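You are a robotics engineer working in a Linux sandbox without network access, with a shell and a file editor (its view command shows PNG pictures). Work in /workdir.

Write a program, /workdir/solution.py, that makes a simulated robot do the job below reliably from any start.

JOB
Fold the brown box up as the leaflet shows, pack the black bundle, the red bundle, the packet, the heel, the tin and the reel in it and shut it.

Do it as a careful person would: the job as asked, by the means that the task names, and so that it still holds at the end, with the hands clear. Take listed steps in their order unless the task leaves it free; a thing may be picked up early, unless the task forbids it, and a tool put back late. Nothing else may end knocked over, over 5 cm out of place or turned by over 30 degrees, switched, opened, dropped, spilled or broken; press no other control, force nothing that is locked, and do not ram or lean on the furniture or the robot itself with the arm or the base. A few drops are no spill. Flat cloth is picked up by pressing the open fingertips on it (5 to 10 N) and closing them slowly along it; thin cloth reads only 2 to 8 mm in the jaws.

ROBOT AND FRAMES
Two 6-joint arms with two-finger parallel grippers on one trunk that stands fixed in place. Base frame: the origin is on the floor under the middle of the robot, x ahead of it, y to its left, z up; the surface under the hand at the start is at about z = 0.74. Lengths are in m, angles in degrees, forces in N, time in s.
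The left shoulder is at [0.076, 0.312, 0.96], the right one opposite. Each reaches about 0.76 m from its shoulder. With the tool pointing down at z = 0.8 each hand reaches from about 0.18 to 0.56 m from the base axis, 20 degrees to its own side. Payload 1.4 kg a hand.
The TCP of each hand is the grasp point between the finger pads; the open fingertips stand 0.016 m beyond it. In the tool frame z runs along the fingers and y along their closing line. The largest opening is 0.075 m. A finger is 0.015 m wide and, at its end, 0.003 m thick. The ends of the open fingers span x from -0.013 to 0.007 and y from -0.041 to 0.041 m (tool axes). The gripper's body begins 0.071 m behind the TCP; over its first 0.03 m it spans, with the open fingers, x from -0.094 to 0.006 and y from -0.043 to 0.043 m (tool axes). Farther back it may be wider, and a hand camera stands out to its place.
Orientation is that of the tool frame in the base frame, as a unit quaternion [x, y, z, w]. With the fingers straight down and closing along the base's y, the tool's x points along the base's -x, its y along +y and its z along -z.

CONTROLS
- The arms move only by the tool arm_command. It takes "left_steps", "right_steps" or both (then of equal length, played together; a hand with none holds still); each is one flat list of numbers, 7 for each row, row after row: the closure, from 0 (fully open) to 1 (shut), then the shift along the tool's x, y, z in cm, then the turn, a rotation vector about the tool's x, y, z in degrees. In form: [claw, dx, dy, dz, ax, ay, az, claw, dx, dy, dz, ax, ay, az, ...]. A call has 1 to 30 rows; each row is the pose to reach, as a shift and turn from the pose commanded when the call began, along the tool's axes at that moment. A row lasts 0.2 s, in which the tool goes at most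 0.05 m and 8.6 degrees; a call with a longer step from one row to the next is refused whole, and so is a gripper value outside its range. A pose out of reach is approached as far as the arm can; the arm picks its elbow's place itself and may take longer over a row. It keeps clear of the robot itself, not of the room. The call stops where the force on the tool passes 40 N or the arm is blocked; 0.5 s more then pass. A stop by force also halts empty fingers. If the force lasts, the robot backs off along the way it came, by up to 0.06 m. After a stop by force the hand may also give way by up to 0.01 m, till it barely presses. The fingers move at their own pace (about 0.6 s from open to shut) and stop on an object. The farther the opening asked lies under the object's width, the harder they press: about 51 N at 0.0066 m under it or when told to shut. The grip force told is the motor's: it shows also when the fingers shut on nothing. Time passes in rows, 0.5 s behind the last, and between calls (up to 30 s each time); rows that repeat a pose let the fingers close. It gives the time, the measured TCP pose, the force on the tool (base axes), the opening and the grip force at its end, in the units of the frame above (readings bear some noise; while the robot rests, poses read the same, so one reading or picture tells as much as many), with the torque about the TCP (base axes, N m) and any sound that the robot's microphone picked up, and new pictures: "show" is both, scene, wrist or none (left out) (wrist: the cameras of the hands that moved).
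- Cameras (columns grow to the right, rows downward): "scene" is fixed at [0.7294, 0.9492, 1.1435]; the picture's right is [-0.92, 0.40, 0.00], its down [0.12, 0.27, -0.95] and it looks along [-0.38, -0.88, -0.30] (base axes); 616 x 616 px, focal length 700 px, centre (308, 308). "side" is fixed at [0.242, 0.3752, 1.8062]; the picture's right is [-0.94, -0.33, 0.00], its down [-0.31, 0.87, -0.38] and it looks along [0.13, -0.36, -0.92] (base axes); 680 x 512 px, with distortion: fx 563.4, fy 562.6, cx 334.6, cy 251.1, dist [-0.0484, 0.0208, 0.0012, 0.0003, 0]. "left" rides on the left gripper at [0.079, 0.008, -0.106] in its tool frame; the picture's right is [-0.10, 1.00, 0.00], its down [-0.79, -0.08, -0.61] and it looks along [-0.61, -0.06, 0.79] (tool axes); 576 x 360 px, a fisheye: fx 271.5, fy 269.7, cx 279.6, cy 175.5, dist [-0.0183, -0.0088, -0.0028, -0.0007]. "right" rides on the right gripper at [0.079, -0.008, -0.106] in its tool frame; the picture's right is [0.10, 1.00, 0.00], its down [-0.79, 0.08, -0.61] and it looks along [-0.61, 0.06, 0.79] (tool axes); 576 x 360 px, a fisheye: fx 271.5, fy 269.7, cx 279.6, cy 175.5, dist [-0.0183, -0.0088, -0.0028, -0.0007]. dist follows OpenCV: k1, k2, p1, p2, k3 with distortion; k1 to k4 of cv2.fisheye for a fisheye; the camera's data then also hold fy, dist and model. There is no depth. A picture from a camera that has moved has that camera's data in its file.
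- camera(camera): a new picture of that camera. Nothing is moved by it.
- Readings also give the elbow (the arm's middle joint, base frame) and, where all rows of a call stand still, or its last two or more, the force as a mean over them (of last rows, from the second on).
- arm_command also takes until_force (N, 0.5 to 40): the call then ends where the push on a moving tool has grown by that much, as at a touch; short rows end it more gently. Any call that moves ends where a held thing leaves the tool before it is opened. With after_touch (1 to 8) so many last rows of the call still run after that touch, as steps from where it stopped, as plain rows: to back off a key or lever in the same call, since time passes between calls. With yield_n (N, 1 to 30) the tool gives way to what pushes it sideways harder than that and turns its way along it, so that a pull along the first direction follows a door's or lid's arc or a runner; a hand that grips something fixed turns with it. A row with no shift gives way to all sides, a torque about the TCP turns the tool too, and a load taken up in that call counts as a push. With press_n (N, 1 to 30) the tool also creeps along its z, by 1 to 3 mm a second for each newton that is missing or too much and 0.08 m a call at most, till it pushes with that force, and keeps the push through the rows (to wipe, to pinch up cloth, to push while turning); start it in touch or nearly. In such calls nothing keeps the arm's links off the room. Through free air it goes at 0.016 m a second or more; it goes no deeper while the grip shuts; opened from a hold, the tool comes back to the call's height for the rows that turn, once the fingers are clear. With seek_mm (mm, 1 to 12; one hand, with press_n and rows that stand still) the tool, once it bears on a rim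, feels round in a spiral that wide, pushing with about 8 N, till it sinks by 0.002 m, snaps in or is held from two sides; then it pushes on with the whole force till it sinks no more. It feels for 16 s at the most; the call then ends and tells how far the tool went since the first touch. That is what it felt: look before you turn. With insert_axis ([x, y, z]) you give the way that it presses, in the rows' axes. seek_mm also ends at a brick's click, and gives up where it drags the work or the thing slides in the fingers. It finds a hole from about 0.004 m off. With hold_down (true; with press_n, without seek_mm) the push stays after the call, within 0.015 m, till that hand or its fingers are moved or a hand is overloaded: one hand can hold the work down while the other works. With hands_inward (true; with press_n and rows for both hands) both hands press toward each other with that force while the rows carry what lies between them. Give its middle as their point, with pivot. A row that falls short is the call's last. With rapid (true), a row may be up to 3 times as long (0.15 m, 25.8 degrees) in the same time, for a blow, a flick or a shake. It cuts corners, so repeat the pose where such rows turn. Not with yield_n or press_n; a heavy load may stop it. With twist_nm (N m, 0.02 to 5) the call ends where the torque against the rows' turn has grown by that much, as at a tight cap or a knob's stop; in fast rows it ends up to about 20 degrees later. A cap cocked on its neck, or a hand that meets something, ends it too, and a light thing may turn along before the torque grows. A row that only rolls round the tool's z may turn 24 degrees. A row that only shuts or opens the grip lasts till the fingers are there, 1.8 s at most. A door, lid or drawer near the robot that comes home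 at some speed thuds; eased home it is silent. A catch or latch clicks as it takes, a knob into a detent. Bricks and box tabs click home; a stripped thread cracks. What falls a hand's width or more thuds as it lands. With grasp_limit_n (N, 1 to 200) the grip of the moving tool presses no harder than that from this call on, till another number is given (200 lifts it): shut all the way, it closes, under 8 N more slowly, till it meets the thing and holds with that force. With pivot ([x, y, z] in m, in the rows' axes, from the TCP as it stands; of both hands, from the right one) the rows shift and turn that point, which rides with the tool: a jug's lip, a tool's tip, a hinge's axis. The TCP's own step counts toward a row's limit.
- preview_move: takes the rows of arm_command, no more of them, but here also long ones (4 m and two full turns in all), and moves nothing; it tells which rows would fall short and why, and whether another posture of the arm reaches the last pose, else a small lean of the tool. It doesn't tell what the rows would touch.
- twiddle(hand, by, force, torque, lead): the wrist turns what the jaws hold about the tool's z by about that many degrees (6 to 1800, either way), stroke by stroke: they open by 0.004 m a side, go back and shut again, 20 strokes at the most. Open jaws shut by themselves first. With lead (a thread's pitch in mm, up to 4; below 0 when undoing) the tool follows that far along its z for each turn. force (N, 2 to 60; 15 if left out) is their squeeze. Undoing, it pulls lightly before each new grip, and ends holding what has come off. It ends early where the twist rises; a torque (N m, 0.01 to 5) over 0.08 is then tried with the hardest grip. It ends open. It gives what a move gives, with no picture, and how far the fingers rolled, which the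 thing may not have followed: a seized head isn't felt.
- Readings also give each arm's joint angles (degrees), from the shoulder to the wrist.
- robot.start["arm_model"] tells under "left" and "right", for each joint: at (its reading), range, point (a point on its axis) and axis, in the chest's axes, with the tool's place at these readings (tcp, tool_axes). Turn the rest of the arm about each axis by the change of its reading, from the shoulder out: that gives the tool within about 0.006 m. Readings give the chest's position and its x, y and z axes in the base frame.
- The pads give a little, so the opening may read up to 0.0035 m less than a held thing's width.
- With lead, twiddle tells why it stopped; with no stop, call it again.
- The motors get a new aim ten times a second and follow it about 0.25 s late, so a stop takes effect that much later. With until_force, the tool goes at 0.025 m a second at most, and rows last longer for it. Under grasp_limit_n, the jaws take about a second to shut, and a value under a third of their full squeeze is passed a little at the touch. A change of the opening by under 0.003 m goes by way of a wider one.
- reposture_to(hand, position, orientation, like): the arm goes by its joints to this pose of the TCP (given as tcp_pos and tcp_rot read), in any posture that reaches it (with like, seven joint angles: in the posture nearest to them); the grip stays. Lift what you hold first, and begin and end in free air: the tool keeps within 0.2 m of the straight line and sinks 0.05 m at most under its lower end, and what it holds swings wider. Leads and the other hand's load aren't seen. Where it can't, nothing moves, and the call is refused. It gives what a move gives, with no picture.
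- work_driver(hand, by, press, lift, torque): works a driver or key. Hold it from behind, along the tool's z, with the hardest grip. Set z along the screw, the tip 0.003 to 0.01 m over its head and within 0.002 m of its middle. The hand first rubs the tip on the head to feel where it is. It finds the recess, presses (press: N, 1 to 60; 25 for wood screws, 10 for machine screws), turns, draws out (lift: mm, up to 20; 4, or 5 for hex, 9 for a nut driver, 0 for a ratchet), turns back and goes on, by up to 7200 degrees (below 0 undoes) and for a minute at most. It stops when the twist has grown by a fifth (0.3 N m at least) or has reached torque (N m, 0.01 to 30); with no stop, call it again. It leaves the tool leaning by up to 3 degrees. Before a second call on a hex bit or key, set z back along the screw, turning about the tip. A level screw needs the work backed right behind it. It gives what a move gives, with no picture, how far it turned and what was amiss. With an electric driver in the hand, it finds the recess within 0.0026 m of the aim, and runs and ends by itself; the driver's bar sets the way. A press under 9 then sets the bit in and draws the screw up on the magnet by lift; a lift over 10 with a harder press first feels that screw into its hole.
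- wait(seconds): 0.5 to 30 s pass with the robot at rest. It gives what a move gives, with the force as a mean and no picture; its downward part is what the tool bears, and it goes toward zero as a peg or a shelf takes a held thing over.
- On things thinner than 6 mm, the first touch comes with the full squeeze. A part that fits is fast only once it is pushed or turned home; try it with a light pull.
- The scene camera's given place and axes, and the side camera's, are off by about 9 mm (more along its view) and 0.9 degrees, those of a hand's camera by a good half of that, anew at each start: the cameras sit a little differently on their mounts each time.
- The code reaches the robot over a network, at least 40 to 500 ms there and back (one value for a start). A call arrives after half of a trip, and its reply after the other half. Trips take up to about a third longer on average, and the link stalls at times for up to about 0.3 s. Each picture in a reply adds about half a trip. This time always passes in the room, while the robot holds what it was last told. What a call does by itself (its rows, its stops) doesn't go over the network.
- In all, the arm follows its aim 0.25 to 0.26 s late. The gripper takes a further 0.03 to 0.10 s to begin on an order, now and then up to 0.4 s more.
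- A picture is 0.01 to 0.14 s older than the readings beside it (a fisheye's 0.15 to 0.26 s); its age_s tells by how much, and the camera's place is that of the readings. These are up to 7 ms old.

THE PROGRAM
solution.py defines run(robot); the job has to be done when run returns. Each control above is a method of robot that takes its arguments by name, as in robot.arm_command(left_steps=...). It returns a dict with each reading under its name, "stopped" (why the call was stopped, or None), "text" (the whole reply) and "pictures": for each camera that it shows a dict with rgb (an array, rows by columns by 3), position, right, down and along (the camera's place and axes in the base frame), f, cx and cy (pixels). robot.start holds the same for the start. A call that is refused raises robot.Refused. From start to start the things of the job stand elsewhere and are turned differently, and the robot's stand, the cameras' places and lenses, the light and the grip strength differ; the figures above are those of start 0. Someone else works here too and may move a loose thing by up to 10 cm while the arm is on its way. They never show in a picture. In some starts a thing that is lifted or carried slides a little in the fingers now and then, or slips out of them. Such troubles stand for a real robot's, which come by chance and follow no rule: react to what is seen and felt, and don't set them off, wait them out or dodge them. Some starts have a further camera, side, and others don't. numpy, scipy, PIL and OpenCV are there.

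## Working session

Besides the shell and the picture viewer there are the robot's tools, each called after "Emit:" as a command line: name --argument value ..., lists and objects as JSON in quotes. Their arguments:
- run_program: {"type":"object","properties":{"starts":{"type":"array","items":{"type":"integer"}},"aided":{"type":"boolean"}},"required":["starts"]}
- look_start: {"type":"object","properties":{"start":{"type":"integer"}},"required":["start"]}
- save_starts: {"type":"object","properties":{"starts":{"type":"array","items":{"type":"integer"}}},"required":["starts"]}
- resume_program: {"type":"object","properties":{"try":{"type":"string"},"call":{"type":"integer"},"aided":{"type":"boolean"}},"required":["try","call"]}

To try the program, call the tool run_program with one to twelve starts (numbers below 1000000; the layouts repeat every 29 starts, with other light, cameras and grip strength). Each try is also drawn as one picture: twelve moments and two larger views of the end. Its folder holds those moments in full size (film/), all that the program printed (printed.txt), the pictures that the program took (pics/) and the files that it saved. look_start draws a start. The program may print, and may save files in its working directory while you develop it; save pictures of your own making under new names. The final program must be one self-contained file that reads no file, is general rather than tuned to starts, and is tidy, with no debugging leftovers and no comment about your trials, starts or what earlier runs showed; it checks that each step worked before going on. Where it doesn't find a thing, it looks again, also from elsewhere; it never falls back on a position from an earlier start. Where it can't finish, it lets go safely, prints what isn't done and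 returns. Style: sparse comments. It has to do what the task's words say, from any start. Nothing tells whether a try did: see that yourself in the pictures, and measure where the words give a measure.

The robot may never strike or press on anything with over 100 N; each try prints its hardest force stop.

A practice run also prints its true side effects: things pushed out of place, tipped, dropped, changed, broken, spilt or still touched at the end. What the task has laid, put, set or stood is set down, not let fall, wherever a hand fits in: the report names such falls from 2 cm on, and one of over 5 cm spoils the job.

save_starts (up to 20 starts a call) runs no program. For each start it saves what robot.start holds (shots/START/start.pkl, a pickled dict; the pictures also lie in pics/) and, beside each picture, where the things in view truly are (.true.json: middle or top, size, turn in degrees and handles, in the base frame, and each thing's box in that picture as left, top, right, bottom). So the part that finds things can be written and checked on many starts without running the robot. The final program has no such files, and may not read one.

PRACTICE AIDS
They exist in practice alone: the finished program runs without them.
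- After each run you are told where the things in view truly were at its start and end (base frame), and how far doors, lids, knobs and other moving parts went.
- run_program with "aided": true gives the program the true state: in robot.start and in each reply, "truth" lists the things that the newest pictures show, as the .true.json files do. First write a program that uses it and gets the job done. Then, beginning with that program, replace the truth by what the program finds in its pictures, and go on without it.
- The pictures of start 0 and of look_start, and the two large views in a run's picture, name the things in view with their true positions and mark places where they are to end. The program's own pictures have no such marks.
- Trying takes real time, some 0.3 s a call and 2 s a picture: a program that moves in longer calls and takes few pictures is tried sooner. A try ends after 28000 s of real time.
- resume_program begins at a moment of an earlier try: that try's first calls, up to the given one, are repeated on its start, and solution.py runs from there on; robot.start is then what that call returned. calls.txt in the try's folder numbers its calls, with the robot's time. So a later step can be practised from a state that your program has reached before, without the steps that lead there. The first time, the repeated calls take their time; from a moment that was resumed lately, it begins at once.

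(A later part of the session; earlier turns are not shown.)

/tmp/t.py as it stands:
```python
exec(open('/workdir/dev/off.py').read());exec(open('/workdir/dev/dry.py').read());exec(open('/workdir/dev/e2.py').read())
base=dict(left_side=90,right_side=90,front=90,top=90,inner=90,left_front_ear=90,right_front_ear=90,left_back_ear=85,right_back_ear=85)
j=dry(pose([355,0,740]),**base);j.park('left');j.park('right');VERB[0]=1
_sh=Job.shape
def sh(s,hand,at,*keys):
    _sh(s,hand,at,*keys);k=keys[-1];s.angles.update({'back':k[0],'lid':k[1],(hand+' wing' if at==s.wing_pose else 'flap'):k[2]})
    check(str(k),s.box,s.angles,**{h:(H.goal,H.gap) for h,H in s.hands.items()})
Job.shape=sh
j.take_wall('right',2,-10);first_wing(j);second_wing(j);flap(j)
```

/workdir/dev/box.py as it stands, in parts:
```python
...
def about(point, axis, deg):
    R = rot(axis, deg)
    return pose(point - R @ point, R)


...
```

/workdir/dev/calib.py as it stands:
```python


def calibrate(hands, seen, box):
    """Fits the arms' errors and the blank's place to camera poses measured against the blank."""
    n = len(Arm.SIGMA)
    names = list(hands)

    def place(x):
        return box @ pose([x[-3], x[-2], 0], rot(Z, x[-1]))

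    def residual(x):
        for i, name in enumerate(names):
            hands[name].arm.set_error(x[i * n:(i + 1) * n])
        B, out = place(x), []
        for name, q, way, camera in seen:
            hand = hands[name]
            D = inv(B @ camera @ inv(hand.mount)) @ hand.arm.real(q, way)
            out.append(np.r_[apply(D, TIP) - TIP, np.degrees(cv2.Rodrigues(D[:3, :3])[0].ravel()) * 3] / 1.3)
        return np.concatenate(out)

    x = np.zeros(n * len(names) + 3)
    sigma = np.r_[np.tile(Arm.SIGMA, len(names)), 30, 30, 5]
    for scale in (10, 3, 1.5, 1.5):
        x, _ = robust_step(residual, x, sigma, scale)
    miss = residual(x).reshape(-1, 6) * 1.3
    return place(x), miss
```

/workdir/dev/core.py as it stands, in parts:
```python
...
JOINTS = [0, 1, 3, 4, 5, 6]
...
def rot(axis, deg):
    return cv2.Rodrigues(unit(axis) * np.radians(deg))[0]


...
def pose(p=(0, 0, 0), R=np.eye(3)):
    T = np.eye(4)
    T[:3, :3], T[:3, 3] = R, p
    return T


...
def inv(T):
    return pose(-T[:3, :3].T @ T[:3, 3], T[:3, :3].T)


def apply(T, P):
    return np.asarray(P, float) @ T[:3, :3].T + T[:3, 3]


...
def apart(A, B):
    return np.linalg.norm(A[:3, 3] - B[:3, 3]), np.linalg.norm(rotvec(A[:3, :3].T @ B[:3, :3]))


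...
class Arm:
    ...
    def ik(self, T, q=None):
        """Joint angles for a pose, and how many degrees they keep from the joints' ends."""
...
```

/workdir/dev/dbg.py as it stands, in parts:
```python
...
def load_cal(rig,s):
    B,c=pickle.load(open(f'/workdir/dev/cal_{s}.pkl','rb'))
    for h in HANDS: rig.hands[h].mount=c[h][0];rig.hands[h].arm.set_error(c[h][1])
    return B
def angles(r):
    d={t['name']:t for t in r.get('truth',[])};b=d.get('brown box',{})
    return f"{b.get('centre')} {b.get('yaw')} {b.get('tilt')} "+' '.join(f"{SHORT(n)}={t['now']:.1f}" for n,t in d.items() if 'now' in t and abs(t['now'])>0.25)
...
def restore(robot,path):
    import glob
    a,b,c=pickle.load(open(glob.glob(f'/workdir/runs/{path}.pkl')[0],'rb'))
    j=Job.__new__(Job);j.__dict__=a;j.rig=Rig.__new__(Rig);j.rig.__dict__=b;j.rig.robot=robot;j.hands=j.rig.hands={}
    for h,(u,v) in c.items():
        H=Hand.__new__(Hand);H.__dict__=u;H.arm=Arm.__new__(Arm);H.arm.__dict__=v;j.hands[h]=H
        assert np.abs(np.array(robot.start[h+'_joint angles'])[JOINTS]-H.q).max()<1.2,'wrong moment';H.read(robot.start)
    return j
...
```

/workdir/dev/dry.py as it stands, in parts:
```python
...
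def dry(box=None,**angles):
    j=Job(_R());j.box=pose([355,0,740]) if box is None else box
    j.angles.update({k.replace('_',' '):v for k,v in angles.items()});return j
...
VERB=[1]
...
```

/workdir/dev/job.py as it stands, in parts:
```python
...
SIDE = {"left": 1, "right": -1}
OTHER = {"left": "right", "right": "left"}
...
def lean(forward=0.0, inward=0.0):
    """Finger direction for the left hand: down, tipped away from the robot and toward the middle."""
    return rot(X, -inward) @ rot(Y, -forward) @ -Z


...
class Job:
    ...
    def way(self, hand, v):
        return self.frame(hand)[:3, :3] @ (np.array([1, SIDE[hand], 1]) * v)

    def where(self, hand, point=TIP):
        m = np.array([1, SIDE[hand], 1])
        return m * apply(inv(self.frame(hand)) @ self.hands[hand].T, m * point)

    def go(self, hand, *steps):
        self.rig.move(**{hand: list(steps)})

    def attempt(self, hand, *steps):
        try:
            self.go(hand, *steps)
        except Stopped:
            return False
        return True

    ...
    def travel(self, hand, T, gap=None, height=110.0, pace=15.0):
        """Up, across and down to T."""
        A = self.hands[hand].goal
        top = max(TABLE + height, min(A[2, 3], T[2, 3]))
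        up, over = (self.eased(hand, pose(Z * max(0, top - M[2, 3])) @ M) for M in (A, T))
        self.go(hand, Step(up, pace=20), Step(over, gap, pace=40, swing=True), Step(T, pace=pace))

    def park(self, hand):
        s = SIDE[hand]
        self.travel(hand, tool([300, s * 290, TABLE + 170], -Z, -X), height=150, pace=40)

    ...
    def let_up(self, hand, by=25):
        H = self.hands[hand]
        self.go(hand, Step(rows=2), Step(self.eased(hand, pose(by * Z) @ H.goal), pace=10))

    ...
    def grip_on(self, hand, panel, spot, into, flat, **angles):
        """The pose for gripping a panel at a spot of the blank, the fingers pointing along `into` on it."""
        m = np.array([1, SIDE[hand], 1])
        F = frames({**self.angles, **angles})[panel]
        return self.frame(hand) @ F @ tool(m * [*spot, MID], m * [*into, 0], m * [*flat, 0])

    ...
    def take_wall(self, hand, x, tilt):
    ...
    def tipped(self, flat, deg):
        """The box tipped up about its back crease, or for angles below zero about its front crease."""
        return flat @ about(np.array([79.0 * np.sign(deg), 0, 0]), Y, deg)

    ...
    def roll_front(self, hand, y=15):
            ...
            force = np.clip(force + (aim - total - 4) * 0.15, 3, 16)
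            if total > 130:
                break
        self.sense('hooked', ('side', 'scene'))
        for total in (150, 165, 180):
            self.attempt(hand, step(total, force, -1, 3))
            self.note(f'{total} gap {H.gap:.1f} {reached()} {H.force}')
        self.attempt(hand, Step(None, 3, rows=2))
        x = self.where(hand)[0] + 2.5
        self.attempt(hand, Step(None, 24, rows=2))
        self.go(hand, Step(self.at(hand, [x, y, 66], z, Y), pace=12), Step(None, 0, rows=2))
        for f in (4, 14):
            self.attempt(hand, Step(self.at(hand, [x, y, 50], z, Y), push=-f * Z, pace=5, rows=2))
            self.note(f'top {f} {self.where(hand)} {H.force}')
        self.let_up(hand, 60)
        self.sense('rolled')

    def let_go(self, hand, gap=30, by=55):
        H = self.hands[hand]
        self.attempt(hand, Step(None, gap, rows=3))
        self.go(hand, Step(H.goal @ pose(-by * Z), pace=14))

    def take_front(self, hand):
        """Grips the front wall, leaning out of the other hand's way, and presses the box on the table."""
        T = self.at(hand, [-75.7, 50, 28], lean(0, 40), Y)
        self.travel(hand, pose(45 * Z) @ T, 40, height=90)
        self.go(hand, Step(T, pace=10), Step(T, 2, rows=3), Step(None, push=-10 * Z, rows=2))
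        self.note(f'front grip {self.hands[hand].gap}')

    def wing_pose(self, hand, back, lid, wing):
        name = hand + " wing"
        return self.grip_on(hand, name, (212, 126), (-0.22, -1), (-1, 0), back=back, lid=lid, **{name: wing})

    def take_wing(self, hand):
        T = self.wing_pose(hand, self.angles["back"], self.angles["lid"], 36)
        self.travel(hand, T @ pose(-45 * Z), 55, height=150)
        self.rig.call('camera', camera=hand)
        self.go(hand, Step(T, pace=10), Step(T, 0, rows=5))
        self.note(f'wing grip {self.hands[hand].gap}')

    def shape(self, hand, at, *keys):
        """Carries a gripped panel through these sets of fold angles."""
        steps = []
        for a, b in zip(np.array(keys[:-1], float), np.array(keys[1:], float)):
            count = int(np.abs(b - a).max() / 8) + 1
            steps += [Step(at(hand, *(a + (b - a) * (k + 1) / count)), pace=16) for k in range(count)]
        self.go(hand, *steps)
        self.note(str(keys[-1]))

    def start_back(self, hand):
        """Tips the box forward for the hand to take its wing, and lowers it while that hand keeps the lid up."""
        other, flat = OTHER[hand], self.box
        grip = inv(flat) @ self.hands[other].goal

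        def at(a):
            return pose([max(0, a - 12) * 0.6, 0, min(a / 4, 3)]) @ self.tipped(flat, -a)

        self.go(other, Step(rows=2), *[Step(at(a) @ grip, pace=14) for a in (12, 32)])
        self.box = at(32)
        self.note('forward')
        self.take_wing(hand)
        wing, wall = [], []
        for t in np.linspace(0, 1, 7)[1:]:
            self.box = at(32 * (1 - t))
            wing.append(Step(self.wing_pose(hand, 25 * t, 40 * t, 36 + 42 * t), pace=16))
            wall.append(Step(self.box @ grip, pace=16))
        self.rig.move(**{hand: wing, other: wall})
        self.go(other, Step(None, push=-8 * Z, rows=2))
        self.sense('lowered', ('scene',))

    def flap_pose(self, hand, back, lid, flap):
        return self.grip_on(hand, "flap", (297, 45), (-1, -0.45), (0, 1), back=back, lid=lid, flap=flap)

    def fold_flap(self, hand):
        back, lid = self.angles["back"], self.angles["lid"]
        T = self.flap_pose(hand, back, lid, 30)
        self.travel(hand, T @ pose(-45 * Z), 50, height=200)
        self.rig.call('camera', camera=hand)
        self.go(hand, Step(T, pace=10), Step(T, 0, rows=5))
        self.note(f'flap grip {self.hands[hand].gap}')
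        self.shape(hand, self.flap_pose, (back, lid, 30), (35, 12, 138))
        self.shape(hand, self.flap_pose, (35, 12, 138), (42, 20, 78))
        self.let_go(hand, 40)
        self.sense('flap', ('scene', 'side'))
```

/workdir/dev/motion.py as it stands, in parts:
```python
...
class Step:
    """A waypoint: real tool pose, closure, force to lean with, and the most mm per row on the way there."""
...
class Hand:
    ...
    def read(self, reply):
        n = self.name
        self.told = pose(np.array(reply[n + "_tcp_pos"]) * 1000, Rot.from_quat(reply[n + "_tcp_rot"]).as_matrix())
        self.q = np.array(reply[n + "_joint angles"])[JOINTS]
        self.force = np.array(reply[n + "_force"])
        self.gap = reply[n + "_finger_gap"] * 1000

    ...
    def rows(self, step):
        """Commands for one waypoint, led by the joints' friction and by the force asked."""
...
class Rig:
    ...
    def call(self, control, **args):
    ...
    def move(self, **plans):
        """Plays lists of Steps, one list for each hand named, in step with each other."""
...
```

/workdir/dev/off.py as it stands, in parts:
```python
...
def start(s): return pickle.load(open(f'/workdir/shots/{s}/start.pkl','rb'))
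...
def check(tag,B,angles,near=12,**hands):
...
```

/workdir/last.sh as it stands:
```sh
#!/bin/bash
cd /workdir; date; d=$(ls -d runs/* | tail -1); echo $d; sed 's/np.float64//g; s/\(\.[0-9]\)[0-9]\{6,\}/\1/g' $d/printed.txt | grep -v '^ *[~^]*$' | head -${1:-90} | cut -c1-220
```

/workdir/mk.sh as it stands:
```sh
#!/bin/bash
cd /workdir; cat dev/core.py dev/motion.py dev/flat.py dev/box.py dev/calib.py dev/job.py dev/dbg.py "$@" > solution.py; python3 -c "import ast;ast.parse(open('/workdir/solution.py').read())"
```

```bash
cd /workdir && python3 - <<'E'
s=open('dev/job.py').read()
a=s.index("    def take_front(self");b=s.index("    def shape(self")
s=s[:a]+'''    def take_front(self, hand):
        """Grips the front wall, leaning out of the other hand's way."""
        T = self.at(hand, [-75.7, 50, 26], lean(0, 35), Y)
        self.travel(hand, pose(45 * Z) @ T, 40, height=90)
        self.go(hand, Step(T, pace=10), Step(T, 0, rows=4))
        self.note(f'front grip {self.hands[hand].gap}')

    def wing_pose(self, hand, back, lid, wing):
        name = hand + " wing"
        return self.grip_on(hand, name, (222, 124), (-0.47, -1), (-1, 0), back=back, lid=lid, **{name: wing})

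    def take_wing(self, hand):
        T = self.wing_pose(hand, self.angles["back"], self.angles["lid"], 28)
        self.travel(hand, T @ pose(-45 * Z), 55, height=150)
        self.rig.call('camera', camera=hand)
        self.go(hand, Step(T, pace=10), Step(T, 0, rows=5))
        self.note(f'wing grip {self.hands[hand].gap}')

'''+s[b:]
a=s.index("    def start_back(self");b=s.index("    def flap_pose")
s=s[:a]+'''    def start_back(self, hand):
        """Tips the box toward the hand for it to take its wing, and lowers it while that hand keeps the lid up."""
        other, flat = OTHER[hand], self.box
        grip = inv(flat) @ self.hands[other].goal

        def at(t):
            turn = about(apply(flat, -79 * X), Z, SIDE[hand] * 28 * max(0, t - 0.3) / 0.7)
            return pose([10 * t, 0, min(20 * t, 6)]) @ turn @ self.tipped(flat, -28 * t)

        self.go(other, *[Step(at(t) @ grip, pace=14) for t in (0.3, 0.65, 1)])
        self.box = at(1)
        self.note('forward')
        self.take_wing(hand)
        wing, wall = [], []
        for t in np.linspace(0, 1, 9)[1:]:
            self.box = at(1 - t)
            wing.append(Step(self.wing_pose(hand, 70 * t, 0, 28), pace=16))
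            wall.append(Step(self.box @ grip, pace=16))
        self.rig.move(**{hand: wing, other: wall})
        self.go(other, Step(None, push=-8 * Z, rows=2))
        self.sense('lowered', ('scene',))

'''+s[b:]
open('dev/job.py','w').write(s)
E
cat > dev/e2.py <<'E'
def first_wing(j):
    W=j.wing_pose
    j.take_front('left');j.let_go('right');j.sense('',('side',))
    j.start_back('right')
    j.shape('right',W,(70,0,28),(93,0,28))
    j.shape('right',W,(93,0,28),(36,68,28))
    j.shape('right',W,(36,68,28),(48,38,60),(48,38,142));j.sense('',('scene',))
    j.shape('right',W,(48,38,142),(48,36,78))
    j.let_go('right',40);j.angles.update({'back':48,'lid':36,'right wing':78});j.sense('',('scene','side'))
def flap(j):
    j.fold_flap('right')
def second_wing(j):
    W=j.wing_pose
    j.let_go('left',40);j.park('left');j.sense('',('side',));j.take_front('right');j.go('right',Step(None, push=-8 * Z, rows=2))
    j.take_wing('left');b,l=j.angles['back'],j.angles['lid']
    j.shape('left',W,(b,l,28),(48,38,60),(48,38,142));j.sense('',('scene',))
    j.shape('left',W,(48,38,142),(48,36,78))
    j.let_go('left',40);j.angles.update({'left wing':76});j.park('left');j.sense('',('scene','side'))
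E
sed -i 's/^j.take_wall.*/j.take_wall("right",2,-10);first_wing(j);flap(j);second_wing(j)/' /tmp/t.py; python3 /tmp/t.py
```

```text
   travel<park ['left'] lroom=8
 wall grip 0.0 [  2.  106.5  16. ] [   2.  -106.5   16. ]
(93, 0, 28) | L room 37 tip-front -1 tip-top -1 tip-inner -1 tip-Lfear -1 finger-front 2 finger-top -1 finger-inner 2 finger-Lfear -1 | R room 32 tip-Rwing -1 finger-Rwing -1 | apart 166
(36, 68, 28) | L room 37 tip-front -1 tip-top -1 tip-inner -1 tip-Lfear -1 finger-front 2 finger-top -1 finger-inner 2 finger-Lfear -1 | R room 28 tip-Rwing -1 finger-Rwing -1 | apart 166
   shape<sh<first_wing ['right'] rroom=5 apart=3
(48, 38, 142) | L room 37 tip-front -1 tip-top -1 tip-inner -1 tip-Lfear -1 finger-front 2 finger-top -1 finger-inner 2 finger-Lfear -1 | R room 5 q[ 46.  54.  61.  83. 151. 106.] tip-Rwing -1 finger-Rwing -1 body-flap 8 wrist-flap 10 | apart 5
   shape<sh<first_wing ['right'] apart=3
(48, 36, 78) | L room 37 tip-front -1 tip-top -1 tip-inner -1 tip-Lfear -1 finger-front 2 finger-top -1 finger-inner 2 finger-Lfear -1 | R room 38 tip-Rwing -1 finger-Rwing -1 | apart 115Traceback (most recent call last):
  File "/tmp/t.py", line 9, in <module>
    j.take_wall("right",2,-10);first_wing(j);flap(j);second_wing(j)
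                                             ~~~~^^^
  File "<string>", line 11, in flap
  File "<string>", line 904, in fold_flap
  File "/tmp/t.py", line 6, in sh
    _sh(s,hand,at,*keys);k=keys[-1];s.angles.update({'back':k[0],'lid':k[1],(hand+' wing' if at==s.wing_pose else 'flap'):k[2]})
    ~~~^^^^^^^^^^^^^^^^^
  File "<string>", line 869, in shape
  File "<string>", line 582, in go
  File "<string>", line 366, in move
  File "<string>", line 11, in _rows2
  File "<string>", line 324, in rows
Failed: the right arm cannot reach [541. -48. 876.] [ 36.  58. 120. -94. 102. -94.] -5.729602446025055
```

```bash
cd /workdir && cat > /tmp/u.py <<'E'
exec(open('/workdir/dev/off.py').read());exec(open('/workdir/dev/dry.py').read())
base=dict(left_side=90,right_side=90,front=90,top=90,inner=90,left_front_ear=90,right_front_ear=90,left_back_ear=85,right_back_ear=85,left_wing=76,right_wing=76)
flat=pose([355,0,740]);j=dry(flat,**base)
def room(h,T):
    q,r=HH[h].arm.ik(T);return r
RT=j.at('right',[-75.7,78,26],lean(0,42),Y)
for y,cone,fl in ((45,24,1),(45,24,-1),(20,24,1),(20,35,1)):
  print(y,cone,fl)
  P=lambda b,l,f:j.grip_on('left','flap',(299,y),(-1,-np.tan(np.radians(cone))),(0,fl),back=b,lid=l,flap=f)
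  for b,l in ((48,36),(40,30),(30,30),(20,25),(25,12),(5,32)):
    print('   ',b,l,'\t',''.join('%5.0f'%room('left',P(b,l,f)) for f in (15,30,45,60,90,105,120,135,150)))
  for b,l,f in ((48,36,30),(48,20,100),(20,25,125),(25,12,135)):
    check(f'      {b} {l} {f}',flat,{**j.angles,'back':b,'lid':l,'flap':f},left=(P(b,l,f),2),right=(RT,8))
E
python3 /tmp/u.py | sed 's/np.float64//g; s/| R room.*| apart/| apart/'
```

```text
45 24 1
    48 36 	    26   51   56   49   11  -20  -40  -50  -54
    40 30 	   -99   23   52   54   41   10  -17  -35  -44
    30 30 	   -99  -99   32   54   45   30    1  -21  -34
    20 25 	   -99  -99  -99   22   49   44   28    2  -18
    25 12 	   -99  -99  -99  -99   51   46   40   15   -7
    5 32 	   -99  -99  -99  -99   50   46   40   13   -8
      48 36 30 | L room 51 tip-flap -1 finger-flap 1 | apart 110
      48 20 100 | L room 26 tip-flap -1 finger-flap 1 | apart 73
      20 25 125 | L room 19 tip-flap -1 finger-flap 1 | apart 120
      25 12 135 | L room 15 tip-flap -1 finger-flap 1 | apart 121
45 24 -1
    48 36 	     8    8   10   13    6  -23  -42  -54  -60
    40 30 	    -1    9   10   12   20    7  -19  -36  -47
    30 30 	   -99    5   10   11   17   22   -1  -22  -36
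    20 25 	   -99  -99  -99   12   15   18   23    0  -18
    25 12 	   -99  -99  -99  -11   14   16   20   13   -8
    5 32 	   -99  -99  -99  -10   14   16   20   12   -9
      48 36 30 | L room 8 q[ 21.  18. 102.  30.  76. 110.] tip-flap -1 finger-flap -1 | apart 139
      48 20 100 | L room 21 tip-flap -1 finger-flap -1 finger-Lwing 6 | apart 76
      20 25 125 | L room 16 tip-flap -1 finger-flap -1 finger-Lwing -0 body-Lwing 4 | apart 96
      25 12 135 | L room 13 tip-flap -1 finger-flap -1 finger-Lwing -1 body-Lwing -1 | apart 105
20 24 1
    48 36 	    24   50   58   53   14  -16  -36  -47  -50
    40 30 	   -99   20   50   56   42   13  -14  -31  -40
    30 30 	   -99  -99   28   56   46   32    4  -18  -31
    20 25 	   -99  -99  -99   10   51   45   30    5  -15
    25 12 	   -99  -99  -99  -99   52   48   41   18   -4
    5 32 	   -99  -99  -99  -99   52   48   41   16   -5
      48 36 30 | L room 50 tip-flap -1 finger-flap 1 | apart 93
      48 20 100 | L room 28 tip-flap -1 finger-flap 1 | apart 53
      20 25 125 | L room 21 tip-flap -1 finger-flap 1 | apart 98
      25 12 135 | L room 18 tip-flap -1 finger-flap 1 | apart 99
20 35 1
    48 36 	    36   59   55   47   10  -18  -36  -46  -50
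    40 30 	   -99   33   56   53   38    9  -15  -31  -40
    30 30 	   -99  -99   41   54   44   27    1  -19  -31
    20 25 	   -99  -99  -99   31   49   43   26    2  -15
    25 12 	   -99  -99  -99  -99   50   46   39   14   -6
    5 32 	   -99  -99  -99  -99   50   46   37   13   -7
      48 36 30 | L room 59 tip-flap -0 finger-flap -0 | apart 111
      48 20 100 | L room 23 tip-flap -1 finger-flap -1 | apart 71
      20 25 125 | L room 17 tip-flap -1 finger-flap -0 | apart 118
      25 12 135 | L room 14 tip-flap -1 finger-flap -0 | apart 129
```

```bash
cd /workdir && python3 - <<'E'
s=open('dev/job.py').read()
s=s.replace("[-75.7, 50, 26], lean(0, 35), Y)","[-75.7, 76, 26], lean(0, 42), Y)")
s=s.replace("(297, 45), (-1, -0.45), (0, 1)","(299, 30), (-1, -0.5), (0, 1)")
s=s.replace("""        self.shape(hand, self.flap_pose, (back, lid, 30), (35, 12, 138))
        self.shape(hand, self.flap_pose, (35, 12, 138), (42, 20, 78))
""","""        self.shape(hand, self.flap_pose, (back, lid, 30), (25, 12, 136))
        self.sense('flap', ('scene',))
        self.shape(hand, self.flap_pose, (25, 12, 136), (36, 24, 78))
""")
open('dev/job.py','w').write(s)
E
cat > dev/e2.py <<'E'
def first_wing(j):
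    W=j.wing_pose
    j.take_front('left');j.let_go('right');j.sense('',('side',))
    j.start_back('right')
    j.shape('right',W,(70,0,28),(93,0,28))
    j.shape('right',W,(93,0,28),(36,68,28))
    j.shape('right',W,(36,68,28),(48,38,60),(48,38,138));j.sense('',('scene',))
    j.shape('right',W,(48,38,138),(48,36,78))
    j.let_go('right',40);j.angles.update({'back':48,'lid':36,'right wing':78});j.sense('',('scene','side'))
def flap(j):
    j.fold_flap('left')
def second_wing(j):
    W=j.wing_pose
    j.park('right');j.let_go('left',40);j.park('left');j.sense('',('side',));j.take_front('right');j.go('right',Step(None, push=-8 * Z, rows=2))
    j.take_wing('left');b,l=j.angles['back'],j.angles['lid']
    j.shape('left',W,(b,l,28),(48,38,60),(48,38,138));j.sense('',('scene',))
    j.shape('left',W,(48,38,138),(48,36,78))
    j.let_go('left',40);j.angles.update({'left wing':76});j.sense('',('scene','side'))
def run(robot):
    j=restore(robot,'042*/e');j.rig.reply=robot.start;j.sense('',('side',))
    first_wing(j);j.save('f');second_wing(j);j.save('g');flap(j);j.park('left');j.sense('',('scene','side'));j.save('h')
E
sed -i 's/^j.take_wall.*/j.take_wall("right",2,-10);first_wing(j);second_wing(j);flap(j)/' /tmp/t.py; python3 /tmp/t.py | sed 's/tip-front.*Rfear -1//; s/tip-front.*Lfear -1//'; ./mk.sh dev/e2.py
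```

```text
   travel<park ['left'] lroom=8
 wall grip 0.0 [  2.  106.5  16. ] [   2.  -106.5   16. ]
   start_back<first_wing ['left'] lcam-table=36
   start_back<first_wing ['right', 'left'] lcam-table=39
(93, 0, 28) | L room 29  | R room 32 tip-Rwing -1 finger-Rwing -1 | apart 202
(36, 68, 28) | L room 29  | R room 28 tip-Rwing -1 finger-Rwing -1 | apart 210
   shape<sh<first_wing ['right'] apart=29
(48, 38, 138) | L room 29  | R room 17 tip-Rwing -1 finger-Rwing -1 | apart 29
   shape<sh<first_wing ['right'] apart=34
(48, 36, 78) | L room 29  | R room 38 tip-Rwing -1 finger-Rwing -1 | apart 153
   shape<sh<second_wing ['left'] apart=27
(48, 38, 138) | L room 17 tip-Lwing -1 finger-Lwing -1 | R room 29  | apart 29
   shape<sh<second_wing ['left'] apart=34
(48, 36, 78) | L room 38 tip-Lwing -1 finger-Lwing -1 | R room 29  | apart 153
(25, 12, 136) | L room 14 tip-flap -1 finger-flap -0 | R room 29  | apart 113
(36, 24, 78) | L room 50 tip-flap -1 finger-flap -0 | R room 29  | apart 95
```

Emit:
resume_program --try "runs/042_start10" --call 142 --aided true

```text
start 10: the program crashed; ended at 283 s after 0 calls; force stops 0; side effects: fb box right side is still touched; picture: runs/043_start10/film.png
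truly, at the start (base frame, m): brown box middle [0.392, 0.04, 0.741], turned -90.0 degrees; black bundle middle [0.257, 0.29, 0.75], turned 21.0 degrees; brown box inside top [0.393, 0.04, 0.743], turned -90.0 degrees; red bundle middle [0.434, -0.251, 0.75], turned -116.0 degrees; packet middle [0.478, 0.25, 0.751], turned 163.0 degrees; heel middle [0.68, -0.226, 0.751], turned 73.0 degrees; tin middle [0.585, -0.205, 0.75], turned -2.0 degrees; reel middle [0.565, 0.24, 0.755], turned 147.0 degrees; yellow duster middle [0.373, -0.577, 0.74]; pink sock middle [0.64, -0.682, 0.743]; brown box left front ear middle [0.287, 0.172, 0.741], turned to -0.0 degrees (shut 90.0, open 0.0); brown box left side middle [0.392, 0.171, 0.741], turned to 0.0 degrees (shut 90.0, open 0.0)
truly, at the end (base frame, m): brown box middle [0.36, -0.011, 0.741], turned -94.0 degrees; black bundle middle [0.257, 0.29, 0.75], turned 21.0 degrees; brown box inside top [0.362, -0.012, 0.743], turned -94.0 degrees; red bundle middle [0.434, -0.251, 0.75], turned -116.0 degrees; packet middle [0.478, 0.25, 0.751], turned 163.0 degrees; heel middle [0.68, -0.226, 0.751], turned 73.0 degrees; tin middle [0.585, -0.205, 0.75], turned -2.0 degrees; reel middle [0.565, 0.24, 0.755], turned 147.0 degrees; brown box right side middle [0.353, -0.117, 0.766], turned to 91.2 degrees (shut 90.0, open 0.0); brown box right back ear middle [0.432, -0.095, 0.765], turned to 87.0 degrees (shut 90.0, open 0.0); brown box right front ear middle [0.279, -0.083, 0.765], turned to 89.6 degrees (shut 90.0, open 0.0); brown box inner wall middle [0.288, -0.007, 0.769], turned to 107.3 degrees (shut 90.0, open 0.0); brown box wall top middle [0.284, -0.006, 0.792], turned to 70.0 degrees (shut 90.0, open 0.0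); brown box front wall middle [0.281, -0.006, 0.766], turned to 89.7 degrees (shut 90.0, open 0.0); brown box back wall middle [0.463, -0.018, 0.742], turned to 0.3 degrees (shut 90.0, open 0.0); brown box left back ear middle [0.446, 0.063, 0.767], turned to 78.6 degrees (shut 90.0, open 0.0)
truly, parts that move: brown box left front ear turns from 90 (shut) to 0 (open) degrees: -0 at the start, -0 to 110.8 on the way, 89.6 at the end; brown box left side turns from 90 (shut) to 0 (open) degrees: 0 at the start, 0 to 91.7 on the way, 88.3 at the end; brown box right back ear turns from 90 (shut) to 0 (open) degrees: 87.3 at the start, 87 to 87.3 on the way, 87 at the end; brown box back wall turns from 90 (shut) to 0 (open) degrees: 0 at the start, -1.5 to 12.9 on the way, 0.3 at the end; brown box right side turns from 90 (shut) to 0 (open) degrees: 63.2 at the start, 61.9 to 91.2 on the way, 91.2 at the end; brown box lid turns from 90 (shut) to 0 (open) degrees: 0 at the start, 0 to 0 on the way, 0 at the end; brown box left back ear turns from 90 (shut) to 0 (open) degrees: 78.7 at the start, 78.6 to 78.7 on the way, 78.6 at the end; brown box right lid wing turns from 90 (shut) to 0 (open) degrees: 0.1 at the start, 0.1 to 0.1 on the way, 0.1 at the end
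Traceback (most recent call last):
  File "solution.py", line 993, in run
    j=restore(robot,'042*/e');j.rig.reply=robot.start;j.sense('',('side',))
  File "solution.py", line 971, in restore
    assert np.abs(np.array(robot.start[h+'_joint angles'])[JOINTS]-H.q).max()<1.2,'wrong moment';H.read(robot.start)
           ^^^^^^^^^^^^^^^^^^^^^^^^^^^^^^^^^^^^^^^^^^^^^^^^^^^^^^^^^^^^^^^^^^^^^^
AssertionError: wrong moment
```

```bash
cd /workdir && python3 - <<'E'
s=open('dev/dbg.py').read()
s=s.replace("""        assert np.abs(np.array(robot.start[h+'_joint angles'])[JOINTS]-H.q).max()<1.2,'wrong moment';H.read(robot.start)
    return j""","""        dq=np.array(robot.start[h+'_joint angles'])[JOINTS]-H.q;told=H.told;H.read(robot.start)
        if np.abs(dq).max()>1.2:
            print('restore mismatch',h,dq,apart(told,H.told));assert np.abs(dq).max()<12
            if np.linalg.norm(H.push)<1: H.sent=H.told@inv(told)@H.sent;H.aim=H.aim+dq
    j.rig.reply=robot.start
    return j""")
open('dev/dbg.py','w').write(s)
s=open('dev/job.py').read()
a=s.index("        x = self.where(hand)[0] + 2.5");b=s.index("    def let_go(self")
s=s[:a]+'''        self.attempt(hand, Step(None, 24, rows=2))
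        self.go(hand, Step(pose(45 * Z) @ H.goal, pace=12))
        self.latch_front(hand)

    def latch_front(self, hand, y=15):
        H, z = self.hands[hand], lean(0, 25)
        self.sense('squeezed')
        self.travel(hand, self.at(hand, [-73.5, y, 66], z, Y), 0, height=70)
        for f in (4, 14):
            self.attempt(hand, Step(self.at(hand, [-73.5, y, 50], z, Y), push=-f * Z, pace=5, rows=2))
            self.note(f'top {f} {self.where(hand)} {H.force}')
        self.let_up(hand, 60)
        self.sense('rolled')

'''+s[b:]
open('dev/job.py','w').write(s)
E
sed -i "s/^    first_wing(j);j.save('f')/    j.latch_front('left');first_wing(j);j.save('f')/" dev/e2.py; ./mk.sh dev/e2.py
```

```text
(no output)
```

Emit:
resume_program --try "runs/042_start10" --call 142 --aided true

```text
start 10: the program crashed; ended at 303 s after 12 calls; force stops 0; side effects: fb box front is still touched; fb box inner is still touched; picture: runs/044_start10/film.png
truly, at the start (base frame, m): brown box middle [0.392, 0.04, 0.741], turned -90.0 degrees; black bundle middle [0.257, 0.29, 0.75], turned 21.0 degrees; brown box inside top [0.393, 0.04, 0.743], turned -90.0 degrees; red bundle middle [0.434, -0.251, 0.75], turned -116.0 degrees; packet middle [0.478, 0.25, 0.751], turned 163.0 degrees; heel middle [0.68, -0.226, 0.751], turned 73.0 degrees; tin middle [0.585, -0.205, 0.75], turned -2.0 degrees; reel middle [0.565, 0.24, 0.755], turned 147.0 degrees; yellow duster middle [0.373, -0.577, 0.74]; pink sock middle [0.64, -0.682, 0.743]; brown box left front ear middle [0.287, 0.172, 0.741], turned to -0.0 degrees (shut 90.0, open 0.0); brown box left side middle [0.392, 0.171, 0.741], turned to 0.0 degrees (shut 90.0, open 0.0)
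truly, at the end (base frame, m): brown box middle [0.346, -0.04, 0.779], turned -124.0 degrees; black bundle middle [0.257, 0.29, 0.75], turned 21.0 degrees; brown box inside top [0.347, -0.041, 0.781], turned -124.0 degrees; red bundle middle [0.434, -0.251, 0.75], turned -116.0 degrees; packet middle [0.478, 0.25, 0.751], turned 163.0 degrees; heel middle [0.68, -0.226, 0.751], turned 73.0 degrees; tin middle [0.585, -0.205, 0.75], turned -2.0 degrees; reel middle [0.565, 0.24, 0.755], turned 147.0 degrees; brown box inner wall middle [0.282, 0.003, 0.77], turned to 110.9 degrees (shut 90.0, open 0.0); brown box front wall middle [0.278, 0.006, 0.765], turned to 90.0 degrees (shut 90.0, open 0.0); brown box wall top middle [0.271, 0.01, 0.79], turned to 69.1 degrees (shut 90.0, open 0.0); brown box left side middle [0.397, 0.055, 0.801], turned to 88.3 degrees (shut 90.0, open 0.0); brown box right back ear middle [0.35, -0.138, 0.834], turned to 87.0 degrees (shut 90.0, open 0.0); brown box back wall middle [0.423, -0.092, 0.825], turned to -0.2 degrees (shut 90.0, open 0.0); brown box right side middle [0.278, -0.122, 0.8], turned to 91.2 degrees (shut 90.0, open 0.0); brown box lid middle [0.496, -0.142, 0.869], turned to -0.4 degrees (shut 90.0, open 0.0)
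truly, parts that move: brown box left front ear turns from 90 (shut) to 0 (open) degrees: -0 at the start, -0 to -0 on the way, -0 at the end; brown box left side turns from 90 (shut) to 0 (open) degrees: 0 at the start, 0 to 88.3 on the way, 88.3 at the end; brown box right side turns from 90 (shut) to 0 (open) degrees: 91.2 at the start, 91.1 to 91.4 on the way, 91.2 at the end; brown box right back ear turns from 90 (shut) to 0 (open) degrees: 87 at the start, 87 to 87 on the way, 87 at the end; brown box inner wall turns from 90 (shut) to 0 (open) degrees: 107.3 at the start, 106 to 110.9 on the way, 110.9 at the end; brown box wall top turns from 90 (shut) to 0 (open) degrees: 70 at the start, 69.1 to 70.7 on the way, 69.1 at the end; brown box front wall turns from 90 (shut) to 0 (open) degrees: 89.7 at the start, 89.6 to 90.1 on the way, 90 at the end; brown box back wall turns from 90 (shut) to 0 (open) degrees: 0.3 at the start, -0.2 to 0.3 on the way, -0.2 at the end
.3 Lbear=78.6
#145 top 4 [-77.6  19.9  55. ] [-0.5  3.4 10.7] [0.36, -0.011, 0.742] -94.0 0 Rside=91.2 walltop=70.3 innerwall=106.5 fwall=89.6 Rbear=87.0 Lside=88.3 bwall=0.3 Lbear=78.6
#146 top 14 [-78.7  20.8  53.4] [ 0.2  2.6 22.3] [0.36, -0.011, 0.742] -94.0 0 Rside=91.2 walltop=70.7 innerwall=106.0 fwall=89.6 Rbear=87.0 Lside=88.3 bwall=0.3 Lbear=78.6
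#147 rolled [0.36, -0.011, 0.741] -94.0 0 Rside=91.2 walltop=70.2 Rbear=87.0 innerwall=106.2 fwall=89.6 bwall=0.3 Lside=88.3 Lbear=78.6
#149 front grip 8.8 [0.361, -0.012, 0.742] -94.0 0 Rside=91.4 Rbear=87.0 innerwall=110.2 fwall=90.1 walltop=69.9 Lside=88.3 bwall=0.3 Lbear=78.6
#152  [0.361, -0.013, 0.742] -95.0 0 innerwall=110.5 fwall=90.1 walltop=69.6 Lside=88.3 Rside=91.3 Rbear=87.0 Lbear=78.6 bwall=0.3
#153 forward [0.35, -0.039, 0.778] -123.0 26 Rbear=87.0 innerwall=110.9 fwall=90.0 walltop=69.1 Lside=88.3 Rside=91.3 Lbear=78.6
Traceback (most recent call last):
  File "solution.py", line 1003, in run
    j.latch_front('left');first_wing(j);j.save('f');second_wing(j);j.save('g');flap(j);j.park('left');j.sense('',('scene','side'));j.save('h')
                          ~~~~~~~~~~^^^
  File "solution.py", line 986, in first_wing
    j.start_back('right')
    ~~~~~~~~~~~~^^^^^^^^^
  File "solution.py", line 889, in start_back
    self.take_wing(hand)
    ~~~~~~~~~~~~~~^^^^^^
  File "solution.py", line 863, in take_wing
    self.travel(hand, T @ pose(-45 * Z), 55, height=150)
    ~~~~~~~~~~~^^^^^^^^^^^^^^^^^^^^^^^^^^^^^^^^^^^^^^^^^
  File "solution.py", line 606, in travel
    self.go(hand, Step(up, pace=20), Step(over, gap, pace=40, swing=True), Step(T, pace=pace))
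    ~~~~~~~^^^^^^^^^^^^^^^^^^^^^^^^^^^^^^^^^^^^^^^^^^^^^^^^^^^^^^^^^^^^^^^^^^^^^^^^^^^^^^^^^^^
  File "solution.py", line 582, in go
    self.rig.move(**{hand: list(steps)})
    ~~~~~~~~~~~~~^^^^^^^^^^^^^^^^^^^^^^^
  File "solution.py", line 378, in move
    self.send(rows[i:i + 30])
    ~~~~~~~~~^^^^^^^^^^^^^^^^
  File "solution.py", line 391, in send
    raise Stopped(str(reply["stopped"] or [l for l in reply["text"].split("\n") if "out of reach" in l]))
<run_path>.Stopped: ['right hand out of reach, approached as far as the arm can: row 3 (row 3: joint 4 at its end (1 is at the shoulder); short by 0.015 m and 0.0 degrees)']
```

```bash
cd /workdir && ./last.sh
```

```text
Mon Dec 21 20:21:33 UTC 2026
runs/044_start10
restore mismatch left [-1.8 -3.8  3.8 -3.6 -5.  -0.3] ((7.3), (6.2))
#143  [0.36, -0.011, 0.741] -94.0 0 Rside=91.2 Rbear=87.0 innerwall=107.3 walltop=70.0 fwall=89.7 bwall=0.3 Lbear=78.6
#143 squeezed [0.36, -0.011, 0.741] -94.0 0 Rside=91.2 Rbear=87.0 innerwall=107.3 walltop=70.0 fwall=89.7 bwall=0.3 Lbear=78.6
#145 top 4 [-77.6  19.9  55. ] [-0.5  3.4 10.7] [0.36, -0.011, 0.742] -94.0 0 Rside=91.2 walltop=70.3 innerwall=106.5 fwall=89.6 Rbear=87.0 Lside=88.3 bwall=0.3 Lbear=78.6
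#146 top 14 [-78.7  20.8  53.4] [ 0.2  2.6 22.3] [0.36, -0.011, 0.742] -94.0 0 Rside=91.2 walltop=70.7 innerwall=106.0 fwall=89.6 Rbear=87.0 Lside=88.3 bwall=0.3 Lbear=78.6
#147 rolled [0.36, -0.011, 0.741] -94.0 0 Rside=91.2 walltop=70.2 Rbear=87.0 innerwall=106.2 fwall=89.6 bwall=0.3 Lside=88.3 Lbear=78.6
#149 front grip 8.8 [0.361, -0.012, 0.742] -94.0 0 Rside=91.4 Rbear=87.0 innerwall=110.2 fwall=90.1 walltop=69.9 Lside=88.3 bwall=0.3 Lbear=78.6
#152  [0.361, -0.013, 0.742] -95.0 0 innerwall=110.5 fwall=90.1 walltop=69.6 Lside=88.3 Rside=91.3 Rbear=87.0 Lbear=78.6 bwall=0.3
#153 forward [0.35, -0.039, 0.778] -123.0 26 Rbear=87.0 innerwall=110.9 fwall=90.0 walltop=69.1 Lside=88.3 Rside=91.3 Lbear=78.6
Traceback (most recent call last):
  File "solution.py", line 1003, in run
    j.latch_front('left');first_wing(j);j.save('f');second_wing(j);j.save('g');flap(j);j.park('left');j.sense('',('scene','side'));j.save('h')
  File "solution.py", line 986, in first_wing
    j.start_back('right')
  File "solution.py", line 889, in start_back
    self.take_wing(hand)
  File "solution.py", line 863, in take_wing
    self.travel(hand, T @ pose(-45 * Z), 55, height=150)
  File "solution.py", line 606, in travel
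    self.go(hand, Step(up, pace=20), Step(over, gap, pace=40, swing=True), Step(T, pace=pace))
  File "solution.py", line 582, in go
    self.rig.move(**{hand: list(steps)})
  File "solution.py", line 378, in move
    self.send(rows[i:i + 30])
  File "solution.py", line 391, in send
    raise Stopped(str(reply["stopped"] or [l for l in reply["text"].split("\n") if "out of reach" in l]))
<run_path>.Stopped: ['right hand out of reach, approached as far as the arm can: row 3 (row 3: joint 4 at its end (1 is at the shoulder); short by 0.015 m and 0.0 degrees)']
```

```bash
cd /workdir && tail -4 runs/044_start10/calls.txt | cut -c1-600; cat > /tmp/u.py <<'E'
exec(open('/workdir/dev/off.py').read());exec(open('/workdir/dev/dry.py').read());exec(open('/workdir/dev/e2.py').read())
base=dict(left_side=90,right_side=90,front=90,top=90,inner=90,left_front_ear=90,right_front_ear=90,left_back_ear=85,right_back_ear=85)
j=dry(pose([361,-13,740],rot(Z,-5)),**base);load_cal(j.rig,10);j.park('left');j.park('right');VERB[0]=2
print(HH['right'].arm.low,HH['right'].arm.high,j.hands['right'].arm.error[:6])
j.take_wall('right',2,-10);j.take_front('left');j.let_go('right')
_r=Hand.rows
def r(self,step):
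    o=_r(self,step);print(self.name,len(o),self.aim);return o
Hand.rows=r
try: j.start_back('right')
except Failed as e: print(e)
E
python3 /tmp/u.py
```

```text
151 299.4 s arm_command
152 299.4 s camera
153 301.9 s arm_command
154 303.3 s arm_command
   travel<park ['left'] lroom=8
[-148.  -88.   18.  -88.    2. -118.] [173. 118. 175.  88. 178. 118.] [ 1.5  0.3 -0.1 -2.4  1.1 -1.5]
   travel<take_wall ['right'] 
   take_wall ['right'] 
 wall grip 0.0 [  2.  106.5  16. ] [   2.  -106.5   16. ]
   take_wall ['right'] 
   travel<take_front ['left'] 
   take_front ['left'] 
   let_go ['right'] 
   let_go ['right'] 
left 2 [ 35.5  14.6 146.5 -13.9  58.8 -55. ]
left 3 [ 32.3  17.7 144.6 -11.5  52.6 -76.2]
left 3 [ 28.2  22.5 140.8  -7.7  45.2 -98.3]
   start_back ['left'] 
right 4 [20.7 36.  80.6 74.  79.9 27.2]
right 8 [-20.9  29.2  93.2  60.   33.3 -15.6]
right 1 [-20.9  29.2  92.9  59.3  33.2 -15.6]
   travel<take_wing<start_back ['right'] 
right 5 [-15.4  29.6  98.4  45.3  33.9  -4.7]
right 5 [-15.4  29.6  98.4  45.3  33.9  -4.7]
   take_wing<start_back ['right'] 
right 2 [-11.9  31.1  94.3  45.6  35.8  -9. ]
left 1 [ 29.8  20.4 142.4 -10.5  49.1 -88.2]
right 2 [ -8.5  32.5  90.8  45.1  36.8 -12.2]
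left 1 [ 31.3  18.7 143.7 -11.7  51.7 -80.4]
right 2 [ -5.3  33.4  88.4  44.   37.6 -15.4]
left 1 [ 32.7  17.2 144.7 -12.5  54.1 -72.8]
right 2 [ -2.3  34.   87.2  42.2  38.1 -18.9]
left 1 [ 33.9  16.1 145.5 -13.1  56.2 -65.5]
right 2 [  0.6  34.2  87.1  39.6  38.3 -22.5]
left 1 [ 34.9  15.1 146.2 -13.6  57.9 -58.4]
right 1 [  2.4  32.   91.7  33.4  38.6 -24.7]
left 1 [ 35.   15.4 145.4 -11.2  58.  -54.2]
right 1 [  2.9  26.6 102.5  22.5  39.6 -24.3]
left 1 [ 34.   17.4 142.3  -6.7  55.  -54.8]
right 2 [  3.5  22.  112.8  11.4  40.7 -24. ]
left 1 [ 33.   19.6 139.1  -2.3  53.2 -55.6]
   start_back ['right', 'left'] 
left 2 [ 33.   19.6 139.1  -2.3  53.2 -55.6]
   start_back ['left'] 
```

```bash
cd /workdir && python3 - <<'E'
s=open('dev/dbg.py').read()
s+='''_send0=Rig.send
def _send1(self,rows):
    try: _send0(self,rows)
    except Stopped as e:
        print('   STOP',self.calls,list(rows[0]),str(e)[:170],'|',[l[:120] for l in self.reply['text'].split('\\n') if 'commanded' in l]);raise
    for n in rows[0]:
        H=self.hands[n];d=apart(H.sent,H.told)
        if np.linalg.norm(H.push)<0.5 and (d[0]>22 or d[1]>6): print('   OFF',self.calls,n,'%.0f mm %.1f deg'%d,H.q,H.force)
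Rig.send=_send1
'''
open('dev/dbg.py','w').write(s)
s=open('dev/job.py').read()
a=s.index("    def latch_front(self");b=s.index("    def let_go(self")
s=s[:a]+'''    def latch_front(self, hand, y=15):
        H, z = self.hands[hand], lean(0, 20)
        self.sense('squeezed')
        self.travel(hand, self.at(hand, [-75, y, 66], z, -X), 0, height=70)
        for f in (2, 10, 18, 24):
            self.attempt(hand, Step(self.at(hand, [-75, y, 52], z, -X), push=-f * Z, pace=5, rows=2))
            self.note(f'top {f} {self.where(hand)} {H.force}')
        self.let_up(hand, 60)
        self.sense('rolled')

'''+s[b:]
open('dev/job.py','w').write(s)
E
./mk.sh dev/e2.py
```

```text
(no output)
```

Emit:
resume_program --try "runs/042_start10" --call 142 --aided true

```text
start 10: the program crashed; ended at 306 s after 14 calls; force stops 0; side effects: fb box front is still touched; fb box inner is still touched; picture: runs/045_start10/film.png
truly, at the start (base frame, m): brown box middle [0.392, 0.04, 0.741], turned -90.0 degrees; black bundle middle [0.257, 0.29, 0.75], turned 21.0 degrees; brown box inside top [0.393, 0.04, 0.743], turned -90.0 degrees; red bundle middle [0.434, -0.251, 0.75], turned -116.0 degrees; packet middle [0.478, 0.25, 0.751], turned 163.0 degrees; heel middle [0.68, -0.226, 0.751], turned 73.0 degrees; tin middle [0.585, -0.205, 0.75], turned -2.0 degrees; reel middle [0.565, 0.24, 0.755], turned 147.0 degrees; yellow duster middle [0.373, -0.577, 0.74]; pink sock middle [0.64, -0.682, 0.743]; brown box left front ear middle [0.287, 0.172, 0.741], turned to -0.0 degrees (shut 90.0, open 0.0); brown box left side middle [0.392, 0.171, 0.741], turned to 0.0 degrees (shut 90.0, open 0.0)
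truly, at the end (base frame, m): brown box middle [0.346, -0.043, 0.778], turned -124.0 degrees; black bundle middle [0.257, 0.29, 0.75], turned 21.0 degrees; brown box inside top [0.347, -0.043, 0.78], turned -124.0 degrees; red bundle middle [0.434, -0.251, 0.75], turned -116.0 degrees; packet middle [0.478, 0.25, 0.751], turned 163.0 degrees; heel middle [0.68, -0.226, 0.751], turned 73.0 degrees; tin middle [0.585, -0.205, 0.75], turned -2.0 degrees; reel middle [0.565, 0.24, 0.755], turned 147.0 degrees; brown box inner wall middle [0.282, 0.0, 0.769], turned to 111.2 degrees (shut 90.0, open 0.0); brown box front wall middle [0.278, 0.003, 0.764], turned to 90.0 degrees (shut 90.0, open 0.0); brown box wall top middle [0.271, 0.008, 0.788], turned to 68.8 degrees (shut 90.0, open 0.0); brown box left side middle [0.397, 0.052, 0.8], turned to 88.3 degrees (shut 90.0, open 0.0); brown box right back ear middle [0.35, -0.14, 0.834], turned to 87.0 degrees (shut 90.0, open 0.0); brown box back wall middle [0.422, -0.094, 0.826], turned to -0.1 degrees (shut 90.0, open 0.0); brown box lid middle [0.495, -0.144, 0.87], turned to -0.3 degrees (shut 90.0, open 0.0); brown box right side middle [0.277, -0.124, 0.8], turned to 91.3 degrees (shut 90.0, open 0.0)
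truly, parts that move: brown box left front ear turns from 90 (shut) to 0 (open) degrees: -0 at the start, -0 to -0 on the way, -0 at the end; brown box left side turns from 90 (shut) to 0 (open) degrees: 0 at the start, 0 to 88.3 on the way, 88.3 at the end; brown box right side turns from 90 (shut) to 0 (open) degrees: 91.2 at the start, 91.1 to 91.4 on the way, 91.3 at the end; brown box right back ear turns from 90 (shut) to 0 (open) degrees: 87 at the start, 87 to 87 on the way, 87 at the end; brown box inner wall turns from 90 (shut) to 0 (open) degrees: 107.3 at the start, 105.8 to 111.2 on the way, 111.2 at the end; brown box wall top turns from 90 (shut) to 0 (open) degrees: 70 at the start, 68.8 to 70.8 on the way, 68.8 at the end; brown box front wall turns from 90 (shut) to 0 (open) degrees: 89.7 at the start, 89.6 to 90 on the way, 90 at the end; brown box back wall turns from 90 (shut) to 0 (open) degrees: 0.3 at the start, -0.1 to 0.3 on the way, -0.1 at the end
nnerwall=106.2 fwall=89.6 bwall=0.3 Lside=88.3 Lbear=78.6
#151 front grip 8.9 [0.361, -0.011, 0.742] -95.0 0 Rside=91.4 Rbear=87.0 innerwall=110.6 fwall=90.0 walltop=69.4 Lside=88.3 bwall=0.3 Lbear=78.6
   OFF 152 right 46 mm 5.3 deg [25.  46.3 84.7 65.2 79.7 28.3] [ 0.1 -0.4 -0.1]
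   OFF 153 right 45 mm 6.4 deg [23.4 43.4 72.  79.4 80.3 26.2] [-0.4  0.7  0.3]
#154  [0.36, -0.012, 0.742] -95.0 0 innerwall=110.9 fwall=90.0 walltop=69.2 Lside=88.3 Rside=91.3 Rbear=87.0 Lbear=78.6 bwall=0.3
#155 forward [0.349, -0.042, 0.777] -123.0 27 Rbear=87.0 innerwall=111.2 fwall=90.0 walltop=68.8 Lside=88.3 Rside=91.3 Lbear=78.6
   STOP 156 ['right'] ['right hand out of reach, approached as far as the arm can: row 3 (row 3: joint 4 at its end (1 is at the shoulder); short by 0.014 m and 0.0 degrees)'] | []
Traceback (most recent call last):
  File "solution.py", line 1012, in run
    j.latch_front('left');first_wing(j);j.save('f');second_wing(j);j.save('g');flap(j);j.park('left');j.sense('',('scene','side'));j.save('h')
                          ~~~~~~~~~~^^^
  File "solution.py", line 995, in first_wing
    j.start_back('right')
    ~~~~~~~~~~~~^^^^^^^^^
  File "solution.py", line 889, in start_back
    self.take_wing(hand)
    ~~~~~~~~~~~~~~^^^^^^
  File "solution.py", line 863, in take_wing
    self.travel(hand, T @ pose(-45 * Z), 55, height=150)
    ~~~~~~~~~~~^^^^^^^^^^^^^^^^^^^^^^^^^^^^^^^^^^^^^^^^^
  File "solution.py", line 606, in travel
    self.go(hand, Step(up, pace=20), Step(over, gap, pace=40, swing=True), Step(T, pace=pace))
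    ~~~~~~~^^^^^^^^^^^^^^^^^^^^^^^^^^^^^^^^^^^^^^^^^^^^^^^^^^^^^^^^^^^^^^^^^^^^^^^^^^^^^^^^^^^
  File "solution.py", line 582, in go
    self.rig.move(**{hand: list(steps)})
    ~~~~~~~~~~~~~^^^^^^^^^^^^^^^^^^^^^^^
  File "solution.py", line 378, in move
    self.send(rows[i:i + 30])
    ~~~~~~~~~^^^^^^^^^^^^^^^^
  File "solution.py", line 985, in _send1
    try: _send0(self,rows)
         ~~~~~~^^^^^^^^^^^
  File "solution.py", line 391, in send
    raise Stopped(str(reply["stopped"] or [l for l in reply["text"].split("\n") if "out of reach" in l]))
<run_path>.Stopped: ['right hand out of reach, approached as far as the arm can: row 3 (row 3: joint 4 at its end (1 is at the shoulder); short by 0.014 m and 0.0 degrees)']
```

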